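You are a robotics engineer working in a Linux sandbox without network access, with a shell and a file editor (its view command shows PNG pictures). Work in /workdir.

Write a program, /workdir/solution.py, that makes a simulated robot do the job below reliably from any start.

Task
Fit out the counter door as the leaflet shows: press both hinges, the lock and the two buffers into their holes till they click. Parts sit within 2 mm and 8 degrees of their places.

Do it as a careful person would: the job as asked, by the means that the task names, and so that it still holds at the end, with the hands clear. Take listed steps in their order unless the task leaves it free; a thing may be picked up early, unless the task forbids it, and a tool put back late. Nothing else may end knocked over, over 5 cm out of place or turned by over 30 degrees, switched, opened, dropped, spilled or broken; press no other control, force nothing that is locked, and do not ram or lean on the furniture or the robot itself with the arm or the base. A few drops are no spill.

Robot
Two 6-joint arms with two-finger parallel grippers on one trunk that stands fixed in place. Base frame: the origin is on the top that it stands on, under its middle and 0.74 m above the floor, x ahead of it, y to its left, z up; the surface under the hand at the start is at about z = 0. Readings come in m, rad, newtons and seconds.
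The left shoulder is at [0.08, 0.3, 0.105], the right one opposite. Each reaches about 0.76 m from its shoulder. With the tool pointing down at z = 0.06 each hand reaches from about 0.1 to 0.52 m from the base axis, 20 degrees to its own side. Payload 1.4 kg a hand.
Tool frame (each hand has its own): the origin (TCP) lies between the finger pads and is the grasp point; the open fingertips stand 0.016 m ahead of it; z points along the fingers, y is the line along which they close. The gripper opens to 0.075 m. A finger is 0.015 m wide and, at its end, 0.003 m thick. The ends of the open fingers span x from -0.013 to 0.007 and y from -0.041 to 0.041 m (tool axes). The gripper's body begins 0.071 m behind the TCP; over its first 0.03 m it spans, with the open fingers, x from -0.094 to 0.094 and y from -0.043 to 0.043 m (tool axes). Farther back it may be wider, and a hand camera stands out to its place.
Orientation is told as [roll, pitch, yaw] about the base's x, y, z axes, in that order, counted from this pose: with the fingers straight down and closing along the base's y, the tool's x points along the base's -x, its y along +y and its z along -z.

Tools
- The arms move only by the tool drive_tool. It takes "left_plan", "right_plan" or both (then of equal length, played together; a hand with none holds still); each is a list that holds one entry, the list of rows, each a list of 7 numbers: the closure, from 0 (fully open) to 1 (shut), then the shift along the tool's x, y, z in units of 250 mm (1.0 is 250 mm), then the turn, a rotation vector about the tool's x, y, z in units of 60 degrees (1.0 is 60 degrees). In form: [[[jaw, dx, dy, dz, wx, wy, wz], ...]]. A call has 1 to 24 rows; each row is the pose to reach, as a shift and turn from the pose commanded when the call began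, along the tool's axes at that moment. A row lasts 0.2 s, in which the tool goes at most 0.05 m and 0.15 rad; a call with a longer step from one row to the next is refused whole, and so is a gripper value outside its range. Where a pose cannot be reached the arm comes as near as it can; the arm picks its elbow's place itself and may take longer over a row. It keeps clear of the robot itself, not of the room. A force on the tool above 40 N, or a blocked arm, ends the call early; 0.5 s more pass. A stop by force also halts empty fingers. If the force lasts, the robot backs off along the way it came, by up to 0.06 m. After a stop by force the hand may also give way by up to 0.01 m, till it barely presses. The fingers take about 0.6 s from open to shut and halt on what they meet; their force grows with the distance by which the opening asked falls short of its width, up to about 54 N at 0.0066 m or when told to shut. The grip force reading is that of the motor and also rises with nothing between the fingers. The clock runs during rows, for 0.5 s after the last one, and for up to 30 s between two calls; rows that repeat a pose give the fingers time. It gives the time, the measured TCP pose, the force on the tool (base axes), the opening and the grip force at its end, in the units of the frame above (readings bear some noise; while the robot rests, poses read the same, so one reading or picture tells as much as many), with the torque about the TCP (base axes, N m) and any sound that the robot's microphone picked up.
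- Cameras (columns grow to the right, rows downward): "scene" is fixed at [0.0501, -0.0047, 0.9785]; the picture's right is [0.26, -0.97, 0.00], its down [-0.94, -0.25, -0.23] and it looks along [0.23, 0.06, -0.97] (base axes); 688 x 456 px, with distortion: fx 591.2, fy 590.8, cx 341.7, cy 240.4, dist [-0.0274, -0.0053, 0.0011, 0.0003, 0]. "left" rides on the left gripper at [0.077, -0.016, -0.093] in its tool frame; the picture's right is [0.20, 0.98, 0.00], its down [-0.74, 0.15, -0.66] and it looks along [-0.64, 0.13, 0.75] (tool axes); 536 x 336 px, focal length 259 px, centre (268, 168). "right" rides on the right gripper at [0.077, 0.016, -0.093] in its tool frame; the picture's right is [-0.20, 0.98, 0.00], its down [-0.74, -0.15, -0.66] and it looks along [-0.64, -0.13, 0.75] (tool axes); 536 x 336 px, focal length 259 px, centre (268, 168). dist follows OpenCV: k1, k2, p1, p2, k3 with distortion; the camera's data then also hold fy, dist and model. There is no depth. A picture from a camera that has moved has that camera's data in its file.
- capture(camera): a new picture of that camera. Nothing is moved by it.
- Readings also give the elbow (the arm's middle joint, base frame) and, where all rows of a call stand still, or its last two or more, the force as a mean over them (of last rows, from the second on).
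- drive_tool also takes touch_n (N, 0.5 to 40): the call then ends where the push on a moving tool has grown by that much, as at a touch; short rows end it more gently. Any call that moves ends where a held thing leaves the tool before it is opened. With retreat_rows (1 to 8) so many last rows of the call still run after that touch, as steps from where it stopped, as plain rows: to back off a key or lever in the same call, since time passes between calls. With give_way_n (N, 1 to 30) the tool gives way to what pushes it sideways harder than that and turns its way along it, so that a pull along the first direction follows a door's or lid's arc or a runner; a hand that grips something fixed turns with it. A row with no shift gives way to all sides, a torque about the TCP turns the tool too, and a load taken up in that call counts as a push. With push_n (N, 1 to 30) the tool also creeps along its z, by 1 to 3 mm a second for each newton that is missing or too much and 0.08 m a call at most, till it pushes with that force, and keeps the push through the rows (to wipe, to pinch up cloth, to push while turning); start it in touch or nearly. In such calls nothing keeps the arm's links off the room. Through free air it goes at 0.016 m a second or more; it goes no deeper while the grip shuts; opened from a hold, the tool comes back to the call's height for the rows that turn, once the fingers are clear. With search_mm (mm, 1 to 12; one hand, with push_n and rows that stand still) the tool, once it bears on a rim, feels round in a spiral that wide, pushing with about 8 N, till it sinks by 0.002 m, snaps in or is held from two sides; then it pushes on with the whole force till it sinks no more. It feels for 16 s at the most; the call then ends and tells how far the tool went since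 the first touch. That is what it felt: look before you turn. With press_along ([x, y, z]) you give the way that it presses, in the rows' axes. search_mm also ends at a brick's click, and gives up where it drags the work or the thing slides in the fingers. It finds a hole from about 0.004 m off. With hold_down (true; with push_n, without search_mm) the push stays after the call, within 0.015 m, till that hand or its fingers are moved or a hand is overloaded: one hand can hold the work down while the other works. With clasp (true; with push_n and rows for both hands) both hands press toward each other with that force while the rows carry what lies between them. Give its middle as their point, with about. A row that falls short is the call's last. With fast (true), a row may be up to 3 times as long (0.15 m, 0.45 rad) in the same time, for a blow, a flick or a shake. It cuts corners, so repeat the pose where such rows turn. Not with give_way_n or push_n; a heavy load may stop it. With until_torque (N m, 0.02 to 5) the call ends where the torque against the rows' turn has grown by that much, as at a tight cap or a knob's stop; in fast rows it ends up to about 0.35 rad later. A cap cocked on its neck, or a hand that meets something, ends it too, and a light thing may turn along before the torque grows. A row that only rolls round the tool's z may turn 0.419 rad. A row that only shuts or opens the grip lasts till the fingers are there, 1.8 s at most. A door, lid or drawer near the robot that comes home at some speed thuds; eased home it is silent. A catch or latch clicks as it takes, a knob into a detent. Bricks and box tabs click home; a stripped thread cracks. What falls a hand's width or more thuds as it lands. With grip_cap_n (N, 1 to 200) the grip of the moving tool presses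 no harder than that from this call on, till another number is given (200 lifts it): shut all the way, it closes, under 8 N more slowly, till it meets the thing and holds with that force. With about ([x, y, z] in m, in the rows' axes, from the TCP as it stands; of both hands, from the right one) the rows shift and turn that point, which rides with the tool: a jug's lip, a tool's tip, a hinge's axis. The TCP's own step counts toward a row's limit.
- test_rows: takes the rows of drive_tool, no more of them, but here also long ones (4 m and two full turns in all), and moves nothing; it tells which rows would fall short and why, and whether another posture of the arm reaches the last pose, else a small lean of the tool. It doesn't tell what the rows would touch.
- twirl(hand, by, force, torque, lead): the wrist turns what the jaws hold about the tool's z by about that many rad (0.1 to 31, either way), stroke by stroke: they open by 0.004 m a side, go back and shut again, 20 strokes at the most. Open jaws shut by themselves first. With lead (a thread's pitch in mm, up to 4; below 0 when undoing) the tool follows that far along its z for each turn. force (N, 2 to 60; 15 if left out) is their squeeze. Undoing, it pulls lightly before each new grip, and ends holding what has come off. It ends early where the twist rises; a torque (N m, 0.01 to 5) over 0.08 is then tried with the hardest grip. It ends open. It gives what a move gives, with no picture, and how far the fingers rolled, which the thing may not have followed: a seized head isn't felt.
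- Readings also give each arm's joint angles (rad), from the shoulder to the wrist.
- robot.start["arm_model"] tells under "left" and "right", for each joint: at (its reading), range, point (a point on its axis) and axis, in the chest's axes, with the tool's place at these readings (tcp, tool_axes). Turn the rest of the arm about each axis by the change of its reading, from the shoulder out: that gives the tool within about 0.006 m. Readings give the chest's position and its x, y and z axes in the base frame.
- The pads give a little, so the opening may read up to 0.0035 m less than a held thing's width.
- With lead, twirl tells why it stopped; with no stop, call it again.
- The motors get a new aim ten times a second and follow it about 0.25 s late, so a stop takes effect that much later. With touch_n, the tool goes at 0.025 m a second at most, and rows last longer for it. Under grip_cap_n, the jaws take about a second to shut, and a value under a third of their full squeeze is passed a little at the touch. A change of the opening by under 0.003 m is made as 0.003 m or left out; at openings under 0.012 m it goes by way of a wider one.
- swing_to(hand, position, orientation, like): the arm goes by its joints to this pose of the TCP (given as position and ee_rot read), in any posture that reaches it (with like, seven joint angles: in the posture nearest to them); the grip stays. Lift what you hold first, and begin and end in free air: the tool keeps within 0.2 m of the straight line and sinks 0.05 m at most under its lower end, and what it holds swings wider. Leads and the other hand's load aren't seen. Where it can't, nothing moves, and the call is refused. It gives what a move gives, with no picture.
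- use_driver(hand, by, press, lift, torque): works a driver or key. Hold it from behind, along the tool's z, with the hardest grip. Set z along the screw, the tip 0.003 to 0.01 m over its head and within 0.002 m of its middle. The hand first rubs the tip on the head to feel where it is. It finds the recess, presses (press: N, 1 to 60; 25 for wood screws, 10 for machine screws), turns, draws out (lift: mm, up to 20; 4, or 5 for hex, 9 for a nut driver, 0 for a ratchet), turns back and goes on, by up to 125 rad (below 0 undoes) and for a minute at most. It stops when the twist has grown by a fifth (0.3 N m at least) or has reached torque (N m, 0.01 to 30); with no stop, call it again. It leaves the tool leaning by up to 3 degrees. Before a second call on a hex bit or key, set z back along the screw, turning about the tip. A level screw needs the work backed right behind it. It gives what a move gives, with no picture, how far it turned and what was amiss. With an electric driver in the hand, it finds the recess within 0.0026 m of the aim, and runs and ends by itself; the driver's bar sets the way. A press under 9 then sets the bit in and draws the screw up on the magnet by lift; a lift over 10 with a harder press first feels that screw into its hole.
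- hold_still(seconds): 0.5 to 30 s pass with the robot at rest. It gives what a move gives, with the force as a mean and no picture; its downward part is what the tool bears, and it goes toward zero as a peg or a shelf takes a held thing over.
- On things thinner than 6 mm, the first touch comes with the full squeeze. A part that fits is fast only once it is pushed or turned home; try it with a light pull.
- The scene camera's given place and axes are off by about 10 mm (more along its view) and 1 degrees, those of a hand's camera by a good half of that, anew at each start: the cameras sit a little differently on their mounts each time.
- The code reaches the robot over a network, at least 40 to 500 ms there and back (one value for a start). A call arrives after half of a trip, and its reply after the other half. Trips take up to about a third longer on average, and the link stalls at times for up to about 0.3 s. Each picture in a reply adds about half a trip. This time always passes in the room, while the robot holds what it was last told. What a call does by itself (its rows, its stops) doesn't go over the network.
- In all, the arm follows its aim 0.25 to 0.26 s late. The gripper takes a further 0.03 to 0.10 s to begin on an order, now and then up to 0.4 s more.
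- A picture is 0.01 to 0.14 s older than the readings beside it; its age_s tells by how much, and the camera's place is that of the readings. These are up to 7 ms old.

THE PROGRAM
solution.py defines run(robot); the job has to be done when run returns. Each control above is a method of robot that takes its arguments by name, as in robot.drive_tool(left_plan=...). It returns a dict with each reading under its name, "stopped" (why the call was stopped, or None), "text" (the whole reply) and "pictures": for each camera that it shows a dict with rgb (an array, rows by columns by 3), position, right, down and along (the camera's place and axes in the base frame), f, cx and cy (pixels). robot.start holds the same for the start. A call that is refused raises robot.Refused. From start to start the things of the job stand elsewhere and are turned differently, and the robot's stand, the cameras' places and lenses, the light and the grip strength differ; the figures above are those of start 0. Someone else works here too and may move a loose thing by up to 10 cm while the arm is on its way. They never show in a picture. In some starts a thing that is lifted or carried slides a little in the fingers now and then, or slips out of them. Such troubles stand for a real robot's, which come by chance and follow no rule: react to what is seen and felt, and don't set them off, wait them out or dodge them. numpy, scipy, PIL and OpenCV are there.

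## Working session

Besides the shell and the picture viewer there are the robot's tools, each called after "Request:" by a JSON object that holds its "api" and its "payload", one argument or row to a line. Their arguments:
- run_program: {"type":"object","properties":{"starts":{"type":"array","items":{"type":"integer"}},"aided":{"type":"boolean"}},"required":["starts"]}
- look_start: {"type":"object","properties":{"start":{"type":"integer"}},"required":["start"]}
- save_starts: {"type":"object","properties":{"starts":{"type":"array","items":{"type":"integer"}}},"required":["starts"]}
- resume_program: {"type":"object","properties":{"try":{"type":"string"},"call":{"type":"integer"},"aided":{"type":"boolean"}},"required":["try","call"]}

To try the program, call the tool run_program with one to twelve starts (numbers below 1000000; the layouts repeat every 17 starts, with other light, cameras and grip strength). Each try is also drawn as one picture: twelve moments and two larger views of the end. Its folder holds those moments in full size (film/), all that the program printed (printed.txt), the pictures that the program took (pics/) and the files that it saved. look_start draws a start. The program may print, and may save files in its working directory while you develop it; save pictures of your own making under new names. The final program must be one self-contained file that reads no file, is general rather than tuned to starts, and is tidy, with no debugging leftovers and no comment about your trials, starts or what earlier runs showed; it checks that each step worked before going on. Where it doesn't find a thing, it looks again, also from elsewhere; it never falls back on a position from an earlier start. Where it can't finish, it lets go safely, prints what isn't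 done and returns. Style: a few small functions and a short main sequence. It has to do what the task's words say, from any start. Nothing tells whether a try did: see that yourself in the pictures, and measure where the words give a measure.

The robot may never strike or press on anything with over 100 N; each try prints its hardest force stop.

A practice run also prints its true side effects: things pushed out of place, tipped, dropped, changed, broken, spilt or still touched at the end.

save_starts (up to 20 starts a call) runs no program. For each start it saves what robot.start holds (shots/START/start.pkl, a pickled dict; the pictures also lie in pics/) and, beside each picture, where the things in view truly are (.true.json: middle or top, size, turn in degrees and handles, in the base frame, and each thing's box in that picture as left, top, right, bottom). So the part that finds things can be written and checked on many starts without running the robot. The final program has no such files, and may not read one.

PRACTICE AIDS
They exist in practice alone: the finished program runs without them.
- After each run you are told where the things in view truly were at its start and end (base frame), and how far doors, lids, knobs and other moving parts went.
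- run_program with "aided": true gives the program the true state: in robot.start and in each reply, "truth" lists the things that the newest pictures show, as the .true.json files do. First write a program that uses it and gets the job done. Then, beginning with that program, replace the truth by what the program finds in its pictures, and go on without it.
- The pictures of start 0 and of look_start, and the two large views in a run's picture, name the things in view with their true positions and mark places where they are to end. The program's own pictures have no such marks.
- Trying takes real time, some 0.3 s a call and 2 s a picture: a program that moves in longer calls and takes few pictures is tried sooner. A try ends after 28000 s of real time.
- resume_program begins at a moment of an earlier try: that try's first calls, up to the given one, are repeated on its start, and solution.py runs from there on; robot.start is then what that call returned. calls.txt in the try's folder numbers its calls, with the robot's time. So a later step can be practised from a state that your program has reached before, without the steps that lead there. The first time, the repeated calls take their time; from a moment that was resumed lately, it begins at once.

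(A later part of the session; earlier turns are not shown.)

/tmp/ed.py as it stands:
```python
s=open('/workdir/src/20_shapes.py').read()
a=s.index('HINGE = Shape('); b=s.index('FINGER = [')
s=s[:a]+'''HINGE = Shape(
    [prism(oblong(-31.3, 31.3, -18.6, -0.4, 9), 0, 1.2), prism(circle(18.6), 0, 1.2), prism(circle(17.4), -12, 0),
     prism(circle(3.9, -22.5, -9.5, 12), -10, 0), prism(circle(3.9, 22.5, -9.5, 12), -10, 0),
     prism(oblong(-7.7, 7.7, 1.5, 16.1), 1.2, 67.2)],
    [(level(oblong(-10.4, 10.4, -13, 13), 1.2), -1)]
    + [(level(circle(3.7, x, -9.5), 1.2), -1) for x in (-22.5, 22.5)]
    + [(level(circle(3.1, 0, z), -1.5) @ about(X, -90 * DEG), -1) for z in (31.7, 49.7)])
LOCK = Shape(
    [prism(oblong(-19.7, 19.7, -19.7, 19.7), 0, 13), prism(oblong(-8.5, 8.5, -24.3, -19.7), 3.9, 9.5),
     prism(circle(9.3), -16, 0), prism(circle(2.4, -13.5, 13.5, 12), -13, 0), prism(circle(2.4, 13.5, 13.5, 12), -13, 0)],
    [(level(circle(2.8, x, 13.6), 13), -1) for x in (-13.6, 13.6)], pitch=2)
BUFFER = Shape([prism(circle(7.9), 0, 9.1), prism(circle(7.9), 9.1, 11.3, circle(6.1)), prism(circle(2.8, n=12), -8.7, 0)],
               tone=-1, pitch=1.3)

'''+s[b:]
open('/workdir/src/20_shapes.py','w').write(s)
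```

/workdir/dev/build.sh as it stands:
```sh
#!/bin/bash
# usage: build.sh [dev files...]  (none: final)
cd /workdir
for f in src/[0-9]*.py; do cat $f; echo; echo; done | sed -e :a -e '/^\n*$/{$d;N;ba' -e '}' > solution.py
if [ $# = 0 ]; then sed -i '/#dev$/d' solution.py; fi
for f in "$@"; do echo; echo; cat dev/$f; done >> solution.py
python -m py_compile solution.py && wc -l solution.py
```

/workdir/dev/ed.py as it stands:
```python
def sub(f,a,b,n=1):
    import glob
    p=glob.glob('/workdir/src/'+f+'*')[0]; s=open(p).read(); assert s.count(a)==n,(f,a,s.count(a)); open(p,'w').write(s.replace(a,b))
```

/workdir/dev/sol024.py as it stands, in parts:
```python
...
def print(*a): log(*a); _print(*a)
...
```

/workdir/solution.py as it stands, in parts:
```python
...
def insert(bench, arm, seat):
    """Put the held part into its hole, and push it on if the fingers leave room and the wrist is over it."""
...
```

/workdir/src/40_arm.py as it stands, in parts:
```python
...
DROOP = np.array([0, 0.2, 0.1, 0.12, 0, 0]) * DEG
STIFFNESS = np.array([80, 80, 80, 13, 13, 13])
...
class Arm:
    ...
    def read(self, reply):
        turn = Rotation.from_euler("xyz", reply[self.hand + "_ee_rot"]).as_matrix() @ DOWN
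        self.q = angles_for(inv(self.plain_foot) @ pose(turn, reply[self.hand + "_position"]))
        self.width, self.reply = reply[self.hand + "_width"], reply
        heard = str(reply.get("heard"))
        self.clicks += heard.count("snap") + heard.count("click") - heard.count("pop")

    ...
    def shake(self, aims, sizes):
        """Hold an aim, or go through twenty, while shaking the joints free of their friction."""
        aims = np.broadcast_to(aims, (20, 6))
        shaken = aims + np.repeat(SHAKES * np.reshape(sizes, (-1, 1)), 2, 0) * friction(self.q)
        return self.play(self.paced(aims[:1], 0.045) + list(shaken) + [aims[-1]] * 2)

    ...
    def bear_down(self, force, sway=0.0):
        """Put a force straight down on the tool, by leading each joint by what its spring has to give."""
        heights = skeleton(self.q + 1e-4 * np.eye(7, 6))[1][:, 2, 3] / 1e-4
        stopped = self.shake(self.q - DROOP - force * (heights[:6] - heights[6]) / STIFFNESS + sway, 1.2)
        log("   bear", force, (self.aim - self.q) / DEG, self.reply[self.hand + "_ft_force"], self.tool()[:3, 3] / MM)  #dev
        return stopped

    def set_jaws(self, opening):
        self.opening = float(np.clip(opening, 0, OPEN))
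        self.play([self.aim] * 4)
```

```bash
cd /workdir; cat src/75_parts.py src/80_handle.py
```

```text
# ---------------------------------------------------------------- finding the parts

TUMBLES = [(np.arccos(1 - (k + 0.5) / 60) / DEG, 137.5 * k) for k in range(120)]
FEET = [box([0, y - 0.11, -1], [0.12, y + 0.11, 1]) for y in (-0.3, 0.3)]


class Part(Thing):
    """A part, with its pose in the tool's frame as gripped and as last seen, and the spot of the door that it went to."""

    def __init__(self, kind):
        super().__init__(kind.name, kind.shape, None)
        self.kind, self.grasp, self.in_hand, self.spot = kind, None, None, None
        self.home, self.presses = False, 0


def peaks(bench, kind, views):
    """The likeliest places of a part, going by its colour."""
    evidence = part_maps(bench, views)[KINDS.index(kind)].astype("f4")
    fine, wide = (cv2.GaussianBlur(evidence, (0, 0), share * kind.size / CELL).ravel() for share in (0.2, 0.8))
    points = CELLS + np.outer(bench.ground(CELLS) + 3 * MM, Z)
    taken = MAST + FEET + bench.leaflet + [solid for part in bench.parts for solid in part.boxes(4 * MM)]
    evidence = (fine - wide) * (distance(taken, points) > 0)
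    for part in bench.kin(kind):
        evidence *= norm(points[:, :2] - part.centre[:2], axis=1) > 0.5 * kind.size
    found = []
    while len(found) < 4 and evidence.max() > kind.faintest:
        found.append(points[evidence.argmax()] + 7 * MM * Z)
        log("  peak", kind.name, found[-1], round(evidence.max(), 2))  #dev
        evidence *= norm(points - found[-1], axis=1) > 0.01 + 0.6 * kind.size
    return found


def usual_fits(bench, kind, views, near):
    """Fits of a part that lies on one of its flat sides or stands in a hole."""
    around = near * [1, 1, 0] + flat_shifts(kind.play + 0.01, 5 * MM) + SLAB_TOP / 2 * Z
    postures = [raised(kind.rests, ground) for ground in np.unique(bench.ground(around))]
    holes = [solid for seat in bench.door.pose @ kind.spots for solid in placed(seat, [box([0, 0, -1], [0, 0, 0])], 5 * MM)]
    if distance(holes + [solid for board in bench.boards for solid in board.boxes()], around).min() < 0:
        postures.append(raised(lying(kind.shape, [(0, 0)]), SLAB_TOP - kind.depth + np.array([0, 3, 6]) * MM))
    yaws = pose(about(Z, np.arange(0, 2 * np.pi, min(0.009 / kind.size, 15 * DEG))), near * [1, 1, 0])
    return fits_near(views, kind.shape, yaws @ np.concatenate(postures)[:, None], flat_shifts(kind.play, kind.play / 10),
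                     spread_of([4, 4, 8], [4, 4, 1]), bench.blockers(), 3)


def tumbled_fits(bench, kind, views, near):
    """Fits of a part that lies any way up, as across an edge."""
    yaws = pose(about(Z, np.arange(24) * 15 * DEG), near * [1, 1, 0] + SLAB_TOP * Z)
    postures = lying(kind.shape, TUMBLES[::1 if len(kind.spins) == 1 else 4])
    shifts = lattice(span(kind.play, kind.play / 6), span(kind.play, kind.play / 6), np.linspace(0, -SLAB_TOP, 4))
    return fits_near(views, kind.shape, np.array_split((yaws @ postures[:, None]).reshape(-1, 4, 4), 10), shifts,
                     spread_of(8, 4), bench.blockers(), 3)


def recognise(bench, kind, views, near):
    """The best fit of a kind of part near a point, of those whose body is not buried in something else."""
    best, body = Fit(np.eye(4), 0, np.inf), kind.shape.corners[kind.shape.corners[:, 2] >= 0]
    for find in (usual_fits, tumbled_fits):
        fits = [fit for fit in find(bench, kind, views, near)
                if distance(bench.blockers() + [TABLE], carry(fit.pose, body)).min() > -4 * MM]
        best = max([best, *fits], key=lambda fit: merit(fit) + 4 * (fit is best))
        log("   stage %.2f" % best.score, carry(best.pose, kind.shape.centre)[0] / MM, "tilt %.0f" % (np.arccos(best.pose[2, 2]) / DEG))  #dev
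        if not 0.1 < best.score < kind.fair_fit + 0.1:
            break
    if best.pose[2, 2] > np.cos(3.5 * DEG):
        best = best._replace(pose=refine(views, kind.shape, righted(best.pose), spread_of([0.1, 0.1, 3], [3, 3, 1]),
                                         bench.blockers(), reaches=(5, 3, 2, 1.5)).pose)
    return best


def follow_slabs(bench, views):
    """Follow the door or a board if these views show it clearly shifted, and with the door the parts in its holes."""
    blockers, door = [solid for part in bench.parts for solid in part.solids(MM)], bench.door.pose
    for slab in bench.slabs:
        score, count = agreement(views, slab.shape, slab.pose, blockers, 2.5)
        if score < 0.35 and count > 100:
            fit = best_fit(views, slab.shape, spun(slab.pose, span(12 * DEG, 1.5 * DEG)), flat_shifts(0.03, 2 * MM),
                           FLAT, blockers, 2)
            log("  slab", slab.name, "%.2f %d %.2f" % (score, count, fit.score), untwist(inv(slab.pose) @ fit.pose) / spread_of(1, 1))  #dev
            slab.pose = fit.pose if fit.score > 0.5 and fit.count > 100 else slab.pose
    for part in bench.parts:
        if part.spot is not None:
            part.pose = bench.door.pose @ inv(door) @ part.pose


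def close_views(bench, near, part):
    """Pictures of a point of a part from close by, and from three sides."""
    arm, q = bench.nearest_arm(near), np.zeros((0, 6))
    with suppress(Trouble):
        bench.park(bench.other(arm))
    for closest in (0.13, 0.17, 0.21, 0.25, 0.3):
        if len(q) < 30:
            q = np.vstack([q, bench.outlooks(arm, near, closest, closest + 0.04, 45, part)])
    eyes = (arm.tool(q, q) @ arm.mount)[:, :3, 3]
    views = [bench.look_from(arm, goal) for goal in varied(q, 3, arm.q, unit(eyes - near))]
    follow_slabs(bench, views)
    return views


def inspect(bench, part, near, leniency=0.0):
    """Look closely at a place, and say whether the part is there."""
    views = close_views(bench, near, part)
    if not views:
        return False
    T, score, _ = recognise(bench, part.kind, views, near)
    shown = [agreement([view], part.shape, T, bench.blockers(), 4) for view in views]
    known = any(norm(carry(T, part.shape.centre) - other.centre) < 0.3 * part.kind.size for other in bench.kin(part.kind))
    log("  inspect", part.name, carry(T, part.shape.centre)[0], "tilt %.0f" % (np.arccos(T[2, 2]) / DEG), round(score, 2), np.array(shown).T.ravel(), fit=(views, part.shape, T, bench.blockers()))  #dev
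    if known or score < part.kind.fair_fit - leniency or any(share < 0.2 and count > 30 for share, count in shown):
        return False
    part.pose = T
    bench.parts.append(part)
    return True


def search(bench, part, views, last=None):
    """Look for a part in the views at hand, then round its likeliest place, then farther and farther out."""
    rounds = [0.13], [0.22], [0.22, *bench.boards], bench.arms, bench.arms, []
    for areas, leniency in zip(rounds, np.linspace(0, 0.08, len(rounds))):
        for near in peaks(bench, part.kind, views):
            if inspect(bench, part, near, leniency):
                return
            last = near if last is None else last
        first = len(bench.views)
        for area in areas:
            if isinstance(area, Arm):
                bench.scan(area, workspace(area), 8, 0.24, 0.36)
            elif isinstance(area, Thing):
                bench.scan(bench.nearest_arm(area.centre), round_about(area.pose, 0.15, 0.18), 5, 0.22, 0.33)
            elif last is not None:
                bench.scan(bench.nearest_arm(last), round_about(pose(at=last), area, area), 4, 0.22, 0.33)
        views = bench.views[first:]
    raise Lost(f"a {part.name} was not found")


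def find_parts(bench):
    """Find the tallest parts first, so that the hands may come lower for the others."""
    views = list(bench.views)
    for kind in KINDS:
        bench.headroom = kind.headroom
        while len(bench.kin(kind)) < len(kind.spots):
            search(bench, Part(kind), views)
    bench.headroom = 0.0


def find_again(bench, part):
    """Find a part that has been let go of, or that is not where it was."""
    last = part.centre * [1, 1, 0]
    last[2] = bench.ground(last[None])[0] + 0.01
    bench.parts.remove(part)
    bench.headroom = part.kind.headroom
    if not inspect(bench, part, last):
        search(bench, part, [], last)
    bench.headroom = 0.0
# ---------------------------------------------------------------- taking, placing and pressing

SIGHT = pose(about(Y, -40 * DEG))
SPIRAL = [0.8 * MM * np.sqrt(k) * about(Z, 2.4 * k) @ X for k in range(16)]


def go_above(bench, arm, tool, height):
    """Travel to over a tool pose, as near to this height as the arm allows."""
    q = arm.solve(raised(tool, np.linspace(height, 0, 12)))
    arm.tried.append(np.nan_to_num(q[-1]))
    if not (slack(q) > -0.08).any():
        raise Trouble("a pose was out of reach")
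    bench.park(bench.other(arm))
    bench.travel(arm, np.clip(q[np.argmax(slack(q) > -0.08)], LOW + 0.02, HIGH - 0.02))


def rise(arm, height):
    arm.slide(raised(arm.tool(), height), step=0.005)


def descend(arm, tool):
    """Come down to a pose, ready to stop at a touch; the joints' friction may pass for one."""
    for _ in range(2):
        stopped = arm.slide(tool, step=0.005, touch_n=8)
        if not stopped or (arm.tool() - tool)[2, 3] < 6 * MM:
            return
    raise Trouble(stopped)


def clearance(part, tool):
    """How far a tool has to rise for its fingertips to clear the part's top."""
    return carry(part.pose, part.shape.corners)[:, 2].max() - carry(tool, FINGERS[1].skin)[:, 2].min()


def push(bench, arm):
    """Press straight down, ever harder, until the part clicks home or the hand slides."""
    start = arm.tool()
    for force in (8, 15, 22, 28, 32):
        if bench.clicked or norm((arm.tool() - start)[:2, 3]) > 6 * MM or arm.bear_down(force):
            break
    arm.sync()


def see_part(bench, part, view):
    """Fit a part that should lie about where it was found."""
    blockers = bench.blockers(part)
    if agreement([view], part.shape, part.pose, blockers)[1] > 25:
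        shifts = lattice(span(5 * MM, MM), span(5 * MM, MM), [0]) @ view.camera[:3, :3].T
        T, score, _ = best_fit([view], part.shape, [part.pose], shifts, spread_of([0.2, 0.2, 1.5], [1, 1, 0.2]), blockers)
        log("  see part %.2f" % score, (T - part.pose)[:3, 3] / MM, fit=([view], part.shape, T, blockers))  #dev
        if score < 0.35:
            raise Trouble(f"the {part.name} is not where it was")
        part.pose = T


def see_in_hand(bench, arm, view):
    """Fit the held part as it was gripped, unless it clearly has sunk or shifted between the pads; gives the score."""
    part, tool, blockers, play = arm.load, arm.tool(), bench.blockers(arm.load), arm.load.kind.play
    if not arm.holds:
        raise Trouble(f"the {part.name} slipped out")
    sight, gripped = tool @ SIGHT, tool @ part.grasp
    same, sunk = np.outer(span(1.5 * MM, 0.5 * MM), sight[:3, 0]), np.outer(np.arange(2.5 * MM, play, 0.5 * MM), -Z)
    fits = [best_fit([view], part.shape, [gripped], shifts, spread_of(0.2, [1, 0.5, 0.15]), blockers, frame=sight)
            for shifts in (same, sunk)]
    turned = tool @ pose(about(Y, span(45 * DEG, 3 * DEG))) @ part.grasp
    slides = lattice(span(play, MM), [0], span(play, MM)) @ tool[:3, :3].T
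    fits.append(best_fit([view], part.shape, turned, slides, spread_of([0.5, 2, 0.5], [2, 0.5, 2]), blockers, frame=tool))
    best = np.argmax([max(fit.score, 0.22) - doubt for fit, doubt in zip(fits, (0, 0.08, 0.22))])
    part.pose = fits[best].pose
    log("  in hand", best, np.array([f.score for f in fits]), untwist(inv(tool) @ part.pose @ inv(part.grasp)) / spread_of(1, 1), arm.width, fit=([view], part.shape, part.pose, blockers))  #dev
    part.in_hand = inv(tool) @ part.pose
    if best:
        part.grasp = part.in_hand
    return fits[best].score


def see_hole(bench, view, spot):
    """The pose of a hole of the door as this view has it, which takes up what is left of the arm's errors."""
    blockers, hole = [solid for part in bench.parts for solid in part.solids(MM)], bench.door.pose @ spot
    T, score, count = refine([view], DOOR, bench.door.pose, spread_of([0.2, 0.2, 2], [4, 4, 0.7]), blockers,
                             pose(at=hole[:3, 3]), (10, 7, 5, 3, 2, 1.5))
    log("  door %.2f %d" % (score, count), (T @ spot - hole)[:3, 3] / MM, fit=([view], DOOR, T, blockers))  #dev
    if score < 0.35 and count > 30 and unit(view.eye - hole[:3, 3])[2] > 0.45:
        raise Lost("the door is not where it was")
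    return T @ spot


def pick(bench, plan):
    """Take a part and lift it clear; gives the arm that holds it."""
    part, (arm, hold, opening) = plan.part, plan.first_grip()
    log("pick", part.name, arm.hand, "cost %.1f" % plan.cost, "tilts %.0f %.0f" % tuple(np.arccos(-T[2, 2]) / DEG * np.sign(T[2, 0]) for T in (part.pose @ hold, hold)), "%.3f" % opening)  #dev
    arm.set_jaws(opening)
    go_above(bench, arm, part.pose @ hold, clearance(part, part.pose @ hold) + 12 * MM)
    see_part(bench, part, bench.snap(arm))
    tool = part.pose @ hold
    descend(arm, tool)
    arm.settle(tool, 1.1 * MM)
    log("  there", untwist(inv(tool) @ arm.tool()) / spread_of(1, 1), arm.reply[arm.hand + "_ft_force"])  #dev
    if norm((arm.tool() - tool)[:3, 3] * [1, 1, 0.65]) > 4 * MM:
        raise Trouble(f"the fingers did not get round the {part.name}")
    arm.set_jaws(0)
    if not arm.holds:
        raise Trouble(f"the fingers missed the {part.name}")
    part.grasp = part.in_hand = inv(arm.tool()) @ part.pose
    part.grasp[1, 3], arm.load = inv(hold)[1, 3], part
    arm.sync()
    rise(arm, 0.032)
    see_in_hand(bench, arm, bench.snap(arm))
    return arm


def let_go(arm):
    """Open the fingers and lift them clear of the part."""
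    part, arm.load = arm.load, None
    arm.set_jaws(arm.width + 0.01)
    rise(arm, np.clip(clearance(part, arm.tool()), 0, 0.06) + 0.02)


def set_down(bench, arm):
    """Lower the held part on to what is under it, and let go."""
    part = arm.load
    if arm.holds:
        corners = carry(arm.tool() @ part.in_hand, part.shape.corners)
        arm.slide(raised(arm.tool(), min((bench.ground(corners) - corners[:, 2]).max() - MM, 0)), step=0.005, touch_n=5)
    part.pose = arm.tool() @ part.in_hand
    let_go(arm)


def lay(bench, arm, rest):
    """Put the held part down where it can be gripped better."""
    log("  lay", rest[:3, 3], "tilt %.0f" % (np.arccos(rest[2, 2]) / DEG))  #dev
    go_above(bench, arm, rest @ inv(arm.load.in_hand), 0.02)
    see_in_hand(bench, arm, bench.snap(arm))
    set_down(bench, arm)


def look_at_fit(bench, arm, spot):
    """The pose of the hole under the held part, from a picture that shows both."""
    view = bench.snap(arm)
    if see_in_hand(bench, arm, view) < 0.22:
        raise Trouble(f"the {arm.load.name} does not show clearly in the fingers")
    hole = see_hole(bench, view, spot)
    log("  fit", untwist(inv(hole) @ arm.load.pose) / spread_of(1, 1))  #dev
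    return hole


def gauge(arm, hole):
    """Touch down beside the hole, which tells how far off the held part is; gives the height of that touch."""
    part = arm.load
    tool = hole @ inv(part.in_hand)
    tool = pose(at=10 * MM * unit(tool[:3, 0] * [1, 1, 0]) + part.kind.depth * Z) @ tool
    arm.settle(raised(tool, 7 * MM), 2 * MM)
    for drop in (1, 5, 9, 13):
        if arm.sink(raised(tool, -drop * MM)) > 4 * MM:
            break
    error = (arm.tool() @ part.in_hand - hole)[2, 3] - part.kind.depth
    if abs(error) > 9 * MM:
        raise Trouble(f"the {part.name} did not touch down where it should")
    sight = unit((arm.tool() @ arm.mount - hole)[:3, 3])
    shift = -error * np.r_[sight[:2] * sight[2] / (sight[2] ** 2 + 0.1), 1]
    log("  gauge", shift / MM, drop, arm.reply[arm.hand + "_ft_force"])  #dev
    part.grasp = part.in_hand = inv(arm.tool()) @ pose(at=shift) @ arm.tool() @ part.in_hand
    return (arm.tool() @ part.grasp)[2, 3]


def hop(arm, target, rim):
    """Let the held part down on a place, and coax it on if it dips; gives how far it has sunk below the rim."""
    part = arm.load
    tool = target @ inv(part.in_hand)
    tool = raised(tool, rim - (tool @ part.grasp)[2, 3])
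    arm.settle(raised(tool, 2.5 * MM), 0.7 * MM)
    arm.sink(raised(tool, -7 * MM))
    log("  hop", (arm.tool() - tool)[:3, 3] / MM, arm.reply[arm.hand + "_ft_force"])  #dev
    for sway, enough in ((0, part.kind.depth), (4 * DEG, part.kind.started)):
        here = arm.tool() @ part.grasp
        if 0.7 * MM < rim - here[2, 3] < enough:
            twists = arm.nearby(spun(here, sway * np.sin(np.arange(1, 21) * np.pi / 10)) @ inv(part.grasp))
            arm.bear_down(8, twists - twists[-1])
            log("   sunk", (arm.tool() - tool)[:3, 3] / MM)  #dev
    return rim - (arm.tool() @ part.grasp)[2, 3]


def feel_in(bench, arm, spot):
    """Hop round the hole with the held part until it sinks in; gives how far it has."""
    part, gauged = arm.load, None
    for aside in SPIRAL:
        hole = look_at_fit(bench, arm, spot)
        if part.grasp is not gauged:
            rim, gauged = gauge(arm, hole), part.grasp
            rise(arm, 5 * MM)
            hole = look_at_fit(bench, arm, spot)
        against_drift = arm.tool()[:3, :3] @ unit(WRIST_IN_TOOL) * [MM, MM, 0]
        sunk = hop(arm, pose(at=aside + against_drift) @ hole, rim)
        arm.sync()
        if sunk > part.kind.started or bench.clicked:
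            return sunk
        rise(arm, sunk + 5 * MM)
    raise Trouble(f"the {part.name} did not find its hole")


def insert(bench, arm, seat):
    """Put the held part into its hole, and push it on if the fingers leave room and the wrist is over it."""
    part, spot = arm.load, inv(bench.door.pose) @ seat
    go_above(bench, arm, seat @ inv(part.in_hand), part.kind.depth + 0.018)
    proud = part.kind.depth - feel_in(bench, arm, spot)
    if carry(inv(part.in_hand), FINGERS[1].skin)[:, 2].min() > 0 and arm.tool()[2, :3] @ unit(WRIST_IN_TOOL) > 0.82:
        push(bench, arm)
        proud = (arm.tool() @ part.grasp - seat)[2, 3]
        log("  firm", untwist(inv(seat) @ arm.tool() @ part.in_hand) / spread_of(1, 1), said(arm))  #dev
    part.pose, part.spot = raised(seat, proud), spot
    let_go(arm)


def press(bench, part):
    """Press a part that stands in its hole with the fingertips."""
    proud = max((part.pose - bench.door.pose)[2, 3], 2 * MM)
    part.pose = raised(bench.door.pose @ part.spot, proud)
    arm, hold, opening = fingertips_on(bench, part)
    arm.set_jaws(opening)
    go_above(bench, arm, part.pose @ hold, max(clearance(part, part.pose @ hold), 0) + 0.016)
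    view = bench.snap(arm)
    see_part(bench, part, view)
    tool = raised(see_hole(bench, view, part.spot), proud) @ hold
    descend(arm, raised(tool, 4 * MM))
    arm.settle(raised(tool, 4 * MM), 1.2 * MM)
    for drop in (4, 9):
        if arm.sink(raised(tool, -drop * MM)) > 2.5 * MM:
            break
    log("  touch", untwist(inv(tool) @ arm.tool()) / spread_of(1, 1))  #dev
    push(bench, arm)
    part.presses += 1
    log("  press", arm.hand, opening, "tilt %.0f" % (np.arccos(-hold[2, 2]) / DEG * np.sign(hold[2, 0])), untwist(inv(tool) @ arm.tool()) / spread_of(1, 1), said(arm))  #dev
    rise(arm, clearance(part, arm.tool()) + 0.025)
```

```bash
cd /workdir; cat src/90_main.py; grep -n '#dev' src/*.py; cat dev/wrap.py
```

```text
# ---------------------------------------------------------------- the job

def spot_of(bench, part):
    """The spot of the door in whose hole the part stands, pressed home or not; else None."""
    for spot in part.kind.spots:
        off = inv(bench.door.pose @ spot) @ part.pose
        if (norm(off[:2, 3]) < 6 * MM and off[2, 3] < 0.7 * part.kind.depth and off[2, 2] > np.cos(20 * DEG)
                and (len(part.kind.spins) > 1 or off[0, 0] > np.cos(15 * DEG))):
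            return spot
    return None


def next_plan(bench, kind):
    """The cheapest first step of the cheapest way to share out the loose parts among the free holes."""
    taken = [part.spot[:3, 3] for part in bench.kin(kind) if part.spot is not None]
    free = [spot for spot in kind.spots if all(norm(spot[:3, 3] - place) > 0.01 for place in taken)]
    plans = [[Plan(bench, part, spot) for spot in free] for part in bench.kin(kind) if part.spot is None]
    shares = [[row[k] for row, k in zip(plans, order)] for order in permutations(range(len(free)), len(plans))]
    return min(min(shares, key=lambda share: sum(min(plan.cost, 99) for plan in share)), key=lambda plan: plan.cost)


def bring(bench, plan):
    """Take a part and press it into its hole, or else put it down where it can be gripped better."""
    part, arm = plan.part, pick(bench, plan)
    seat = plan.seat_for(arm)
    try:
        if seat is not None:
            insert(bench, arm, seat)
    except Trouble as trouble:
        if not arm.holds:
            raise
        print(f"Taking a new grip: {trouble}")
    if arm.load:
        lay(bench, arm, plan.rest_for(arm))
    elif not bench.clicked:
        press(bench, part)


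def check(bench, part):
    """A part that has clicked has to show in its hole; one that has not is looked for, wherever it has got to.

    One that stays silent under three presses counts as home if it is flush, and is taken out again if not.
    """
    if bench.clicked and part.spot is not None:
        part.pose, part.home = bench.door.pose @ part.spot, True
        views = close_views(bench, part.centre, part)
        seen = refine(views, part.shape, part.pose, spread_of(1, 2), bench.blockers(part), reaches=(5, 3, 2, 1.5))
        log("  home? %.2f" % seen.score, untwist(inv(part.pose) @ seen.pose) / spread_of(1, 1), fit=(views, part.shape, seen.pose, bench.blockers(part)))  #dev
        if seen.score < 0.35:
            raise Lost("the door is not where it was")
    else:
        find_again(bench, part)
        part.spot = spot_of(bench, part)
        flush = (part.pose - bench.door.pose)[2, 3] < 1.5 * MM
        part.home = part.spot is not None and (bench.clicked or flush and part.presses >= 3)
        if not part.home and part.presses >= 3:
            part.spot, part.presses = None, 0


def back_off(bench):
    """Put down what the hands hold, and lift them clear."""
    for arm in bench.arms:
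        if arm.load:
            set_down(bench, arm)
        elif arm.tool()[2, 3] < 0.12:
            arm.set_jaws(max(arm.opening, 0.03))
            rise(arm, 0.05)


def fit(bench, kind):
    """Fit all parts of a kind, step by step from wherever a part has got to."""
    for part in bench.kin(kind):
        part.spot = spot_of(bench, part)
    steps = 4 + 5 * len(kind.spots)
    while not all(part.home for part in bench.kin(kind)):
        steps -= 1
        if steps < 0:
            raise Lost(f"a {kind.name} would not go home")
        standing = [part for part in bench.kin(kind) if part.spot is not None and not part.home]
        plan = None if standing else next_plan(bench, kind)
        part = plan.part if plan else standing[0]
        for arm in bench.arms:
            arm.clicks = 0
        try:
            bring(bench, plan) if plan else press(bench, part)
        except Trouble as trouble:
            print(f"Trying again: {trouble}")
            back_off(bench)
        check(bench, part)
        for arm in bench.arms if part.home else ():
            arm.tried.clear()


def withdraw(bench):
    back_off(bench)
    for arm in bench.arms:
        with suppress(Trouble):
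            bench.park(arm)


def run(robot):
    bench = Bench(robot)
    for _ in range(4):
        try:
            survey(bench)
            find_parts(bench)
            for kind in KINDS:
                fit(bench, kind)
            break
        except (Lost, Trouble) as trouble:
            print(f"Looking afresh: {trouble}")
        finally:
            withdraw(bench)
    for kind in KINDS:
        missing = len(kind.spots) - sum(part.home for part in bench.kin(kind))
        if missing:
            print(f"Not done: {missing} {kind.name}(s) not pressed home")
src/40_arm.py:254:        log("   bear", force, (self.aim - self.q) / DEG, self.reply[self.hand + "_ft_force"], self.tool()[:3, 3] / MM)  #dev
src/75_parts.py:28:        log("  peak", kind.name, found[-1], round(evidence.max(), 2))  #dev
src/75_parts.py:61:        log("   stage %.2f" % best.score, carry(best.pose, kind.shape.centre)[0] / MM, "tilt %.0f" % (np.arccos(best.pose[2, 2]) / DEG))  #dev
src/75_parts.py:78:            log("  slab", slab.name, "%.2f %d %.2f" % (score, count, fit.score), untwist(inv(slab.pose) @ fit.pose) / spread_of(1, 1))  #dev
src/75_parts.py:107:    log("  inspect", part.name, carry(T, part.shape.centre)[0], "tilt %.0f" % (np.arccos(T[2, 2]) / DEG), round(score, 2), np.array(shown).T.ravel(), fit=(views, part.shape, T, bench.blockers()))  #dev
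src/80_handle.py:50:        log("  see part %.2f" % score, (T - part.pose)[:3, 3] / MM, fit=([view], part.shape, T, blockers))  #dev
src/80_handle.py:70:    log("  in hand", best, np.array([f.score for f in fits]), untwist(inv(tool) @ part.pose @ inv(part.grasp)) / spread_of(1, 1), arm.width, fit=([view], part.shape, part.pose, blockers))  #dev
src/80_handle.py:82:    log("  door %.2f %d" % (score, count), (T @ spot - hole)[:3, 3] / MM, fit=([view], DOOR, T, blockers))  #dev
src/80_handle.py:91:    log("pick", part.name, arm.hand, "cost %.1f" % plan.cost, "tilts %.0f %.0f" % tuple(np.arccos(-T[2, 2]) / DEG * np.sign(T[2, 0]) for T in (part.pose @ hold, hold)), "%.3f" % opening)  #dev
src/80_handle.py:98:    log("  there", untwist(inv(tool) @ arm.tool()) / spread_of(1, 1), arm.reply[arm.hand + "_ft_force"])  #dev
src/80_handle.py:131:    log("  lay", rest[:3, 3], "tilt %.0f" % (np.arccos(rest[2, 2]) / DEG))  #dev
src/80_handle.py:143:    log("  fit", untwist(inv(hole) @ arm.load.pose) / spread_of(1, 1))  #dev
src/80_handle.py:161:    log("  gauge", shift / MM, drop, arm.reply[arm.hand + "_ft_force"])  #dev
src/80_handle.py:173:    log("  hop", (arm.tool() - tool)[:3, 3] / MM, arm.reply[arm.hand + "_ft_force"])  #dev
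src/80_handle.py:179:            log("   sunk", (arm.tool() - tool)[:3, 3] / MM)  #dev
src/80_handle.py:209:        log("  firm", untwist(inv(seat) @ arm.tool() @ part.in_hand) / spread_of(1, 1), said(arm))  #dev
src/80_handle.py:229:    log("  touch", untwist(inv(tool) @ arm.tool()) / spread_of(1, 1))  #dev
src/80_handle.py:232:    log("  press", arm.hand, opening, "tilt %.0f" % (np.arccos(-hold[2, 2]) / DEG * np.sign(hold[2, 0])), untwist(inv(tool) @ arm.tool()) / spread_of(1, 1), said(arm))  #dev
src/90_main.py:48:        log("  home? %.2f" % seen.score, untwist(inv(part.pose) @ seen.pose) / spread_of(1, 1), fit=(views, part.shape, seen.pose, bench.blockers(part)))  #dev
# ======== dev wrapper
import pickle, sys, time, traceback
NOTES, CALLS, LINES, BENCH, LIMIT = [], [], [], [], 1000
def note(**kw): NOTES.append(dict(kw, call=len(CALLS)))
def said(arm):
    r = [c[2] for c in CALLS if c[0] == 'drive_tool'][-1]
    return 'F%s ' % r[arm.hand + '_ft_force'] + ' | '.join(l[:150] for l in r['text'].split('\n') if not l.startswith(('left', 'right', 'chest', 'clock')))
def _fmt(x):
    if isinstance(x, np.ndarray) and x.size: return str(x.round(3) if np.abs(x).max() < 0.9 else x.round(1))
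    return str(x)
def log(*a, fit=None):
    s = '%d t%.0f ' % (len(CALLS), TAP.clock) + ' '.join(map(_fmt, a))
    LINES.append(s)
    if fit:
        views, shape, T, blockers = fit
        note(text=s, marks=[(v.n, v.edges(shape, T, blockers).pixel, v.project(carry(T, shape.centre))[0]) for v in views])
_snap = Bench.snap
def snap(self, arm):
    v = _snap(self, arm); v.n = len(CALLS) - 1; BENCH[:] = [self]
    return v
Bench.snap = snap
_print = print
def print(*a): log(*a); _print(*a)
def save_bench(bench, name='bench.pkl'):
    d = dict(views=[dict(v.__dict__, arm=v.arm.hand, rgb=None) for v in bench.views], door=bench.door.pose, boards=[b.pose for b in bench.boards], leaflet=bench.leaflet,
             arms=[{k: v for k, v in a.__dict__.items() if k not in ('robot', 'load', 'reply')} for a in bench.arms], parts=[(p.name, p.pose, p.home, p.spot) for p in bench.parts])
    pickle.dump(d, open(name, 'wb'))
_next_plan = next_plan
def next_plan(bench, kind):
    save_bench(bench, 'bench%d.pkl' % len(CALLS)); log('plan', kind.name)
    return _next_plan(bench, kind)
class Tap:
    def __init__(s, robot): s.r = robot; s.start = robot.start; s.Refused = robot.Refused; s.clock = 0
    def __getattr__(s, name):
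        def call(**kw):
            if len(CALLS) > LIMIT: raise SystemError('call limit')
            try: out = getattr(s.r, name)(**kw)
            except s.r.Refused as e:
                CALLS.append((name, kw, {'refused': str(e)})); print('REFUSED', name, str(e)[:200]); raise
            keep = dict(out)
            keep['pictures'] = {k: dict(p, rgb=cv2.imencode('.png', p['rgb'])[1]) for k, p in (out.get('pictures') or {}).items()}
            CALLS.append((name, kw, keep)); s.clock = out.get('clock', s.clock)
            if out.get('stopped') or out.get('heard'): log('    !', out.get('stopped') or '', out.get('heard') or '')
            return out
        return call
_run = run
def run(robot):
    global TAP
    np.set_printoptions(precision=3, suppress=True, linewidth=200)
    t = time.process_time(); TAP = tap = Tap(robot)
    try: _run(tap)
    except Exception: print(str(sys.exc_info()[1]) if sys.exc_info()[0] is SystemError else traceback.format_exc()[-1000:])
    finally:
        pickle.dump(dict(start=robot.start, calls=CALLS, notes=NOTES), open('log.pkl', 'wb'))
        print('cpu %.0f s, pictures %d' % (time.process_time() - t, sum(c[0] == 'capture' for c in CALLS)))
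        open('log.txt', 'w').write('\n'.join(LINES) + '\n')
```

```bash
cd /workdir; python - <<'E'
import sys,re; sys.path.insert(0,'dev')
from ed import sub
s=open('src/40_arm.py').read()
a=s.index("        stopped = self.shake(self.q - DROOP - force")
b=s.index("    def set_jaws")
print(s[a:b])
s=s[:a]+"        return self.shake(self.q - DROOP - force * (heights[:6] - heights[6]) / STIFFNESS + sway, 1.2)\n\n"+s[b:]
open('src/40_arm.py','w').write(s)
E
for f in src/[0-9]*.py; do python - "$f" <<'E'
import sys
p=sys.argv[1]; s=open(p).read().strip('\n')+'\n'; open(p,'w').write(s)
E
done
dev/build.sh; python dev/unused.py; awk 'length>122{print FILENAME": "FNR": "length}' solution.py; sed -n 325,400p solution.py
```

```text
        stopped = self.shake(self.q - DROOP - force * (heights[:6] - heights[6]) / STIFFNESS + sway, 1.2)
        log("   bear", force, (self.aim - self.q) / DEG, self.reply[self.hand + "_ft_force"], self.tool()[:3, 3] / MM)  #dev
        return stopped


1819 solution.py
never loaded ['_']
long route 37
undefined set()
long lines [(385, 130)]
solution.py: 250: 123
solution.py: 360: 125
solution.py: 385: 130
solution.py: 582: 124
solution.py: 1216: 123
solution.py: 1296: 125
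solution.py: 1366: 124
    def likeness(self, edges, T, shifts, spread):
        """The summed edge likeness of the samples, for each of some shifts of their shape."""
        turn = np.arctan2(edges.normal[:, 1], edges.normal[:, 0]) + np.pi * (edges.tone < 0)
        way = np.rint(turn * BINS / (2 * np.pi)).astype(int) % BINS
        layer = np.where(edges.tone == 0, BINS + way % (BINS // 2), way)
        lens = np.c_[np.r_[np.diag(self.focal), [self.middle + 0.5]], Z]
        at, moves = (carry(inv(self.camera) @ T, edges.at) @ lens).T, (shifts @ self.camera[:3, :3] @ lens).T
        x, y, depth = moves.astype("f4")[:, :, None] + at.astype("f4")[:, None]
        width, height = self.size.tolist()
        index = (y / depth).astype("i4") * width + (x / depth).astype("i4") + (layer * width * height).astype("i4")
        return self.edge_maps(spread).take(index, mode="clip") @ edges.length / 255

    def match(self, edges, reach):
        """For each edge sample, the likeliest edge of the picture along its normal."""
        steps = span(reach + 1, 0.5)
        grid = (edges.pixel[:, None] + edges.normal[:, None] * steps[:, None]).astype("f4")
        along = edges.normal[:, None, ::-1].astype("f4") * np.float32([0.7, -0.7])
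        image = self.rgb.astype("f4")
        line = sum(cv2.remap(image, grid + k * along, None, cv2.INTER_CUBIC, borderMode=cv2.BORDER_REPLICATE)
                   for k in (-1, 0, 1)) / 3
        change, tone = line[:, 2:] - line[:, :-2], edges.tone[:, None]
        slope = np.where(tone == 0, norm(change, axis=2) / 3 ** 0.5, -tone * change.mean(2))
        before, here, after = slope[:, :-2], slope[:, 1:-1], slope[:, 2:]
        contrast = np.maximum(here, 0) / (line[:, 2:-2].mean(2) + 25)
        strength = contrast ** 2 / (contrast ** 2 + 0.08 ** 2) * (here >= before) * (here > after)
        pick = np.arange(len(grid)), (strength * np.exp(-(steps[2:-2] / reach) ** 2)).argmax(1)
        peak = np.clip(0.25 * (after - before) / np.maximum(2 * here - before - after, 1e-6), -0.25, 0.25)
        offset = steps[2:-2][pick[1]] + peak[pick]
        return Matches(edges.at, edges.pixel + edges.normal * offset[:, None], edges.normal, strength[pick])

    def misses(self, matches, T, camera=None):
        return ((self.project(carry(T, matches.at), camera) - matches.pixel) * matches.normal).sum(1)


def agreement(views, shape, T, blockers=(), play=0.0):
    """How well, from 0 to 1, the pictures show the shape at this pose, give or take some pixels; and on how many samples."""
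    total = count = 0
    for view in views:
        edges = view.edges(shape, T, blockers)
        if len(edges.at):
            matches = view.match(edges, 1.5 + play)
            miss = view.misses(matches, T) + lattice(span(play, 0.5), span(play, 0.5)) @ edges.normal.T
            total += (np.exp(-miss ** 2) @ (matches.weight * edges.length)).max()
            count += edges.length.sum()
    return total / (count + 8), count


def sweep(views, shape, poses, shifts, blockers=(), spread=1, keep=3):
    """Try each pose at each shift and give the few that match the pictures best."""
    found = []
    for T in poses:
        total = np.zeros(len(shifts))
        for view in views:
            edges = view.edges(shape, T, blockers)
            total += view.likeness(edges, T, shifts, spread) - CHANCE * edges.length.sum()
        found.append((total.max(), pose(at=shifts[total.argmax()]) @ T))
    return [T for _, T in sorted(found, key=lambda f: -f[0])[:keep]]


def pull(view, matches, T, frame, reach):
    """Weighted linear equations for the twist of T, in a frame's axes, and the shift of the picture that put edges on matches."""
    miss = view.misses(matches, T)
    slope = np.stack([view.misses(matches, pose(at=1e-5 * axis) @ T) - miss for axis in frame[:3, :3].T], 1) / 1e-5
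    weight = np.sqrt(matches.weight) / (1 + (3 * miss / reach) ** 2) / reach
    return np.c_[np.cross(carry(inv(frame) @ T, matches.at), slope), slope, matches.normal, miss] * weight[:, None]


def refine(views, shape, start, doubt, blockers=(), frame=None, reaches=(3, 2, 1.5, 1.5)):
    """Pull a pose onto the pictures' edges; doubt is its spread (turn, shift) in a frame's axes.

    Several views never quite agree, so each of them may shift by a few pixels.
    """
    frame = pose(at=carry(start, shape.centre)[0]) if frame is None else frame
    spreads = np.r_[doubt, np.full(2 * len(views), 2.5 if len(views) > 1 else 1e-3)]
    T, middles, views = start, np.reshape([view.middle for view in views], (-1, 2)), [copy(view) for view in views]
    shifts = np.zeros_like(middles)
```

```bash
cd /workdir; python - <<'E'
import sys,re; sys.path.insert(0,'dev')
from ed import sub
sub('30','''"""Weighted linear equations for the twist of T, in a frame's axes, and the shift of the picture that put edges on matches."""''',
'''"""Linear equations for the twist of T, in a frame's axes, and the picture's shift that put edges on matches."""''')
sub('30','''"""How well, from 0 to 1, the pictures show the shape at this pose, give or take some pixels; and on how many samples."""''',
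'''"""How well, from 0 to 1, and on how many samples the pictures show the shape, give or take some pixels."""''')
E
dev/build.sh; python dev/unused.py; grep -n 'log(\|#dev\|note(' solution.py; cp solution.py dev/final025.py; cp -r src dev/src_025
```

```text
1819 solution.py
never loaded ['_']
long route 37
undefined set()
long lines []
973:    out[shown] = np.log(cv2.GaussianBlur(view.rgb, (0, 0), 1)[row, column] + 8.0) @ TO_HUES
```

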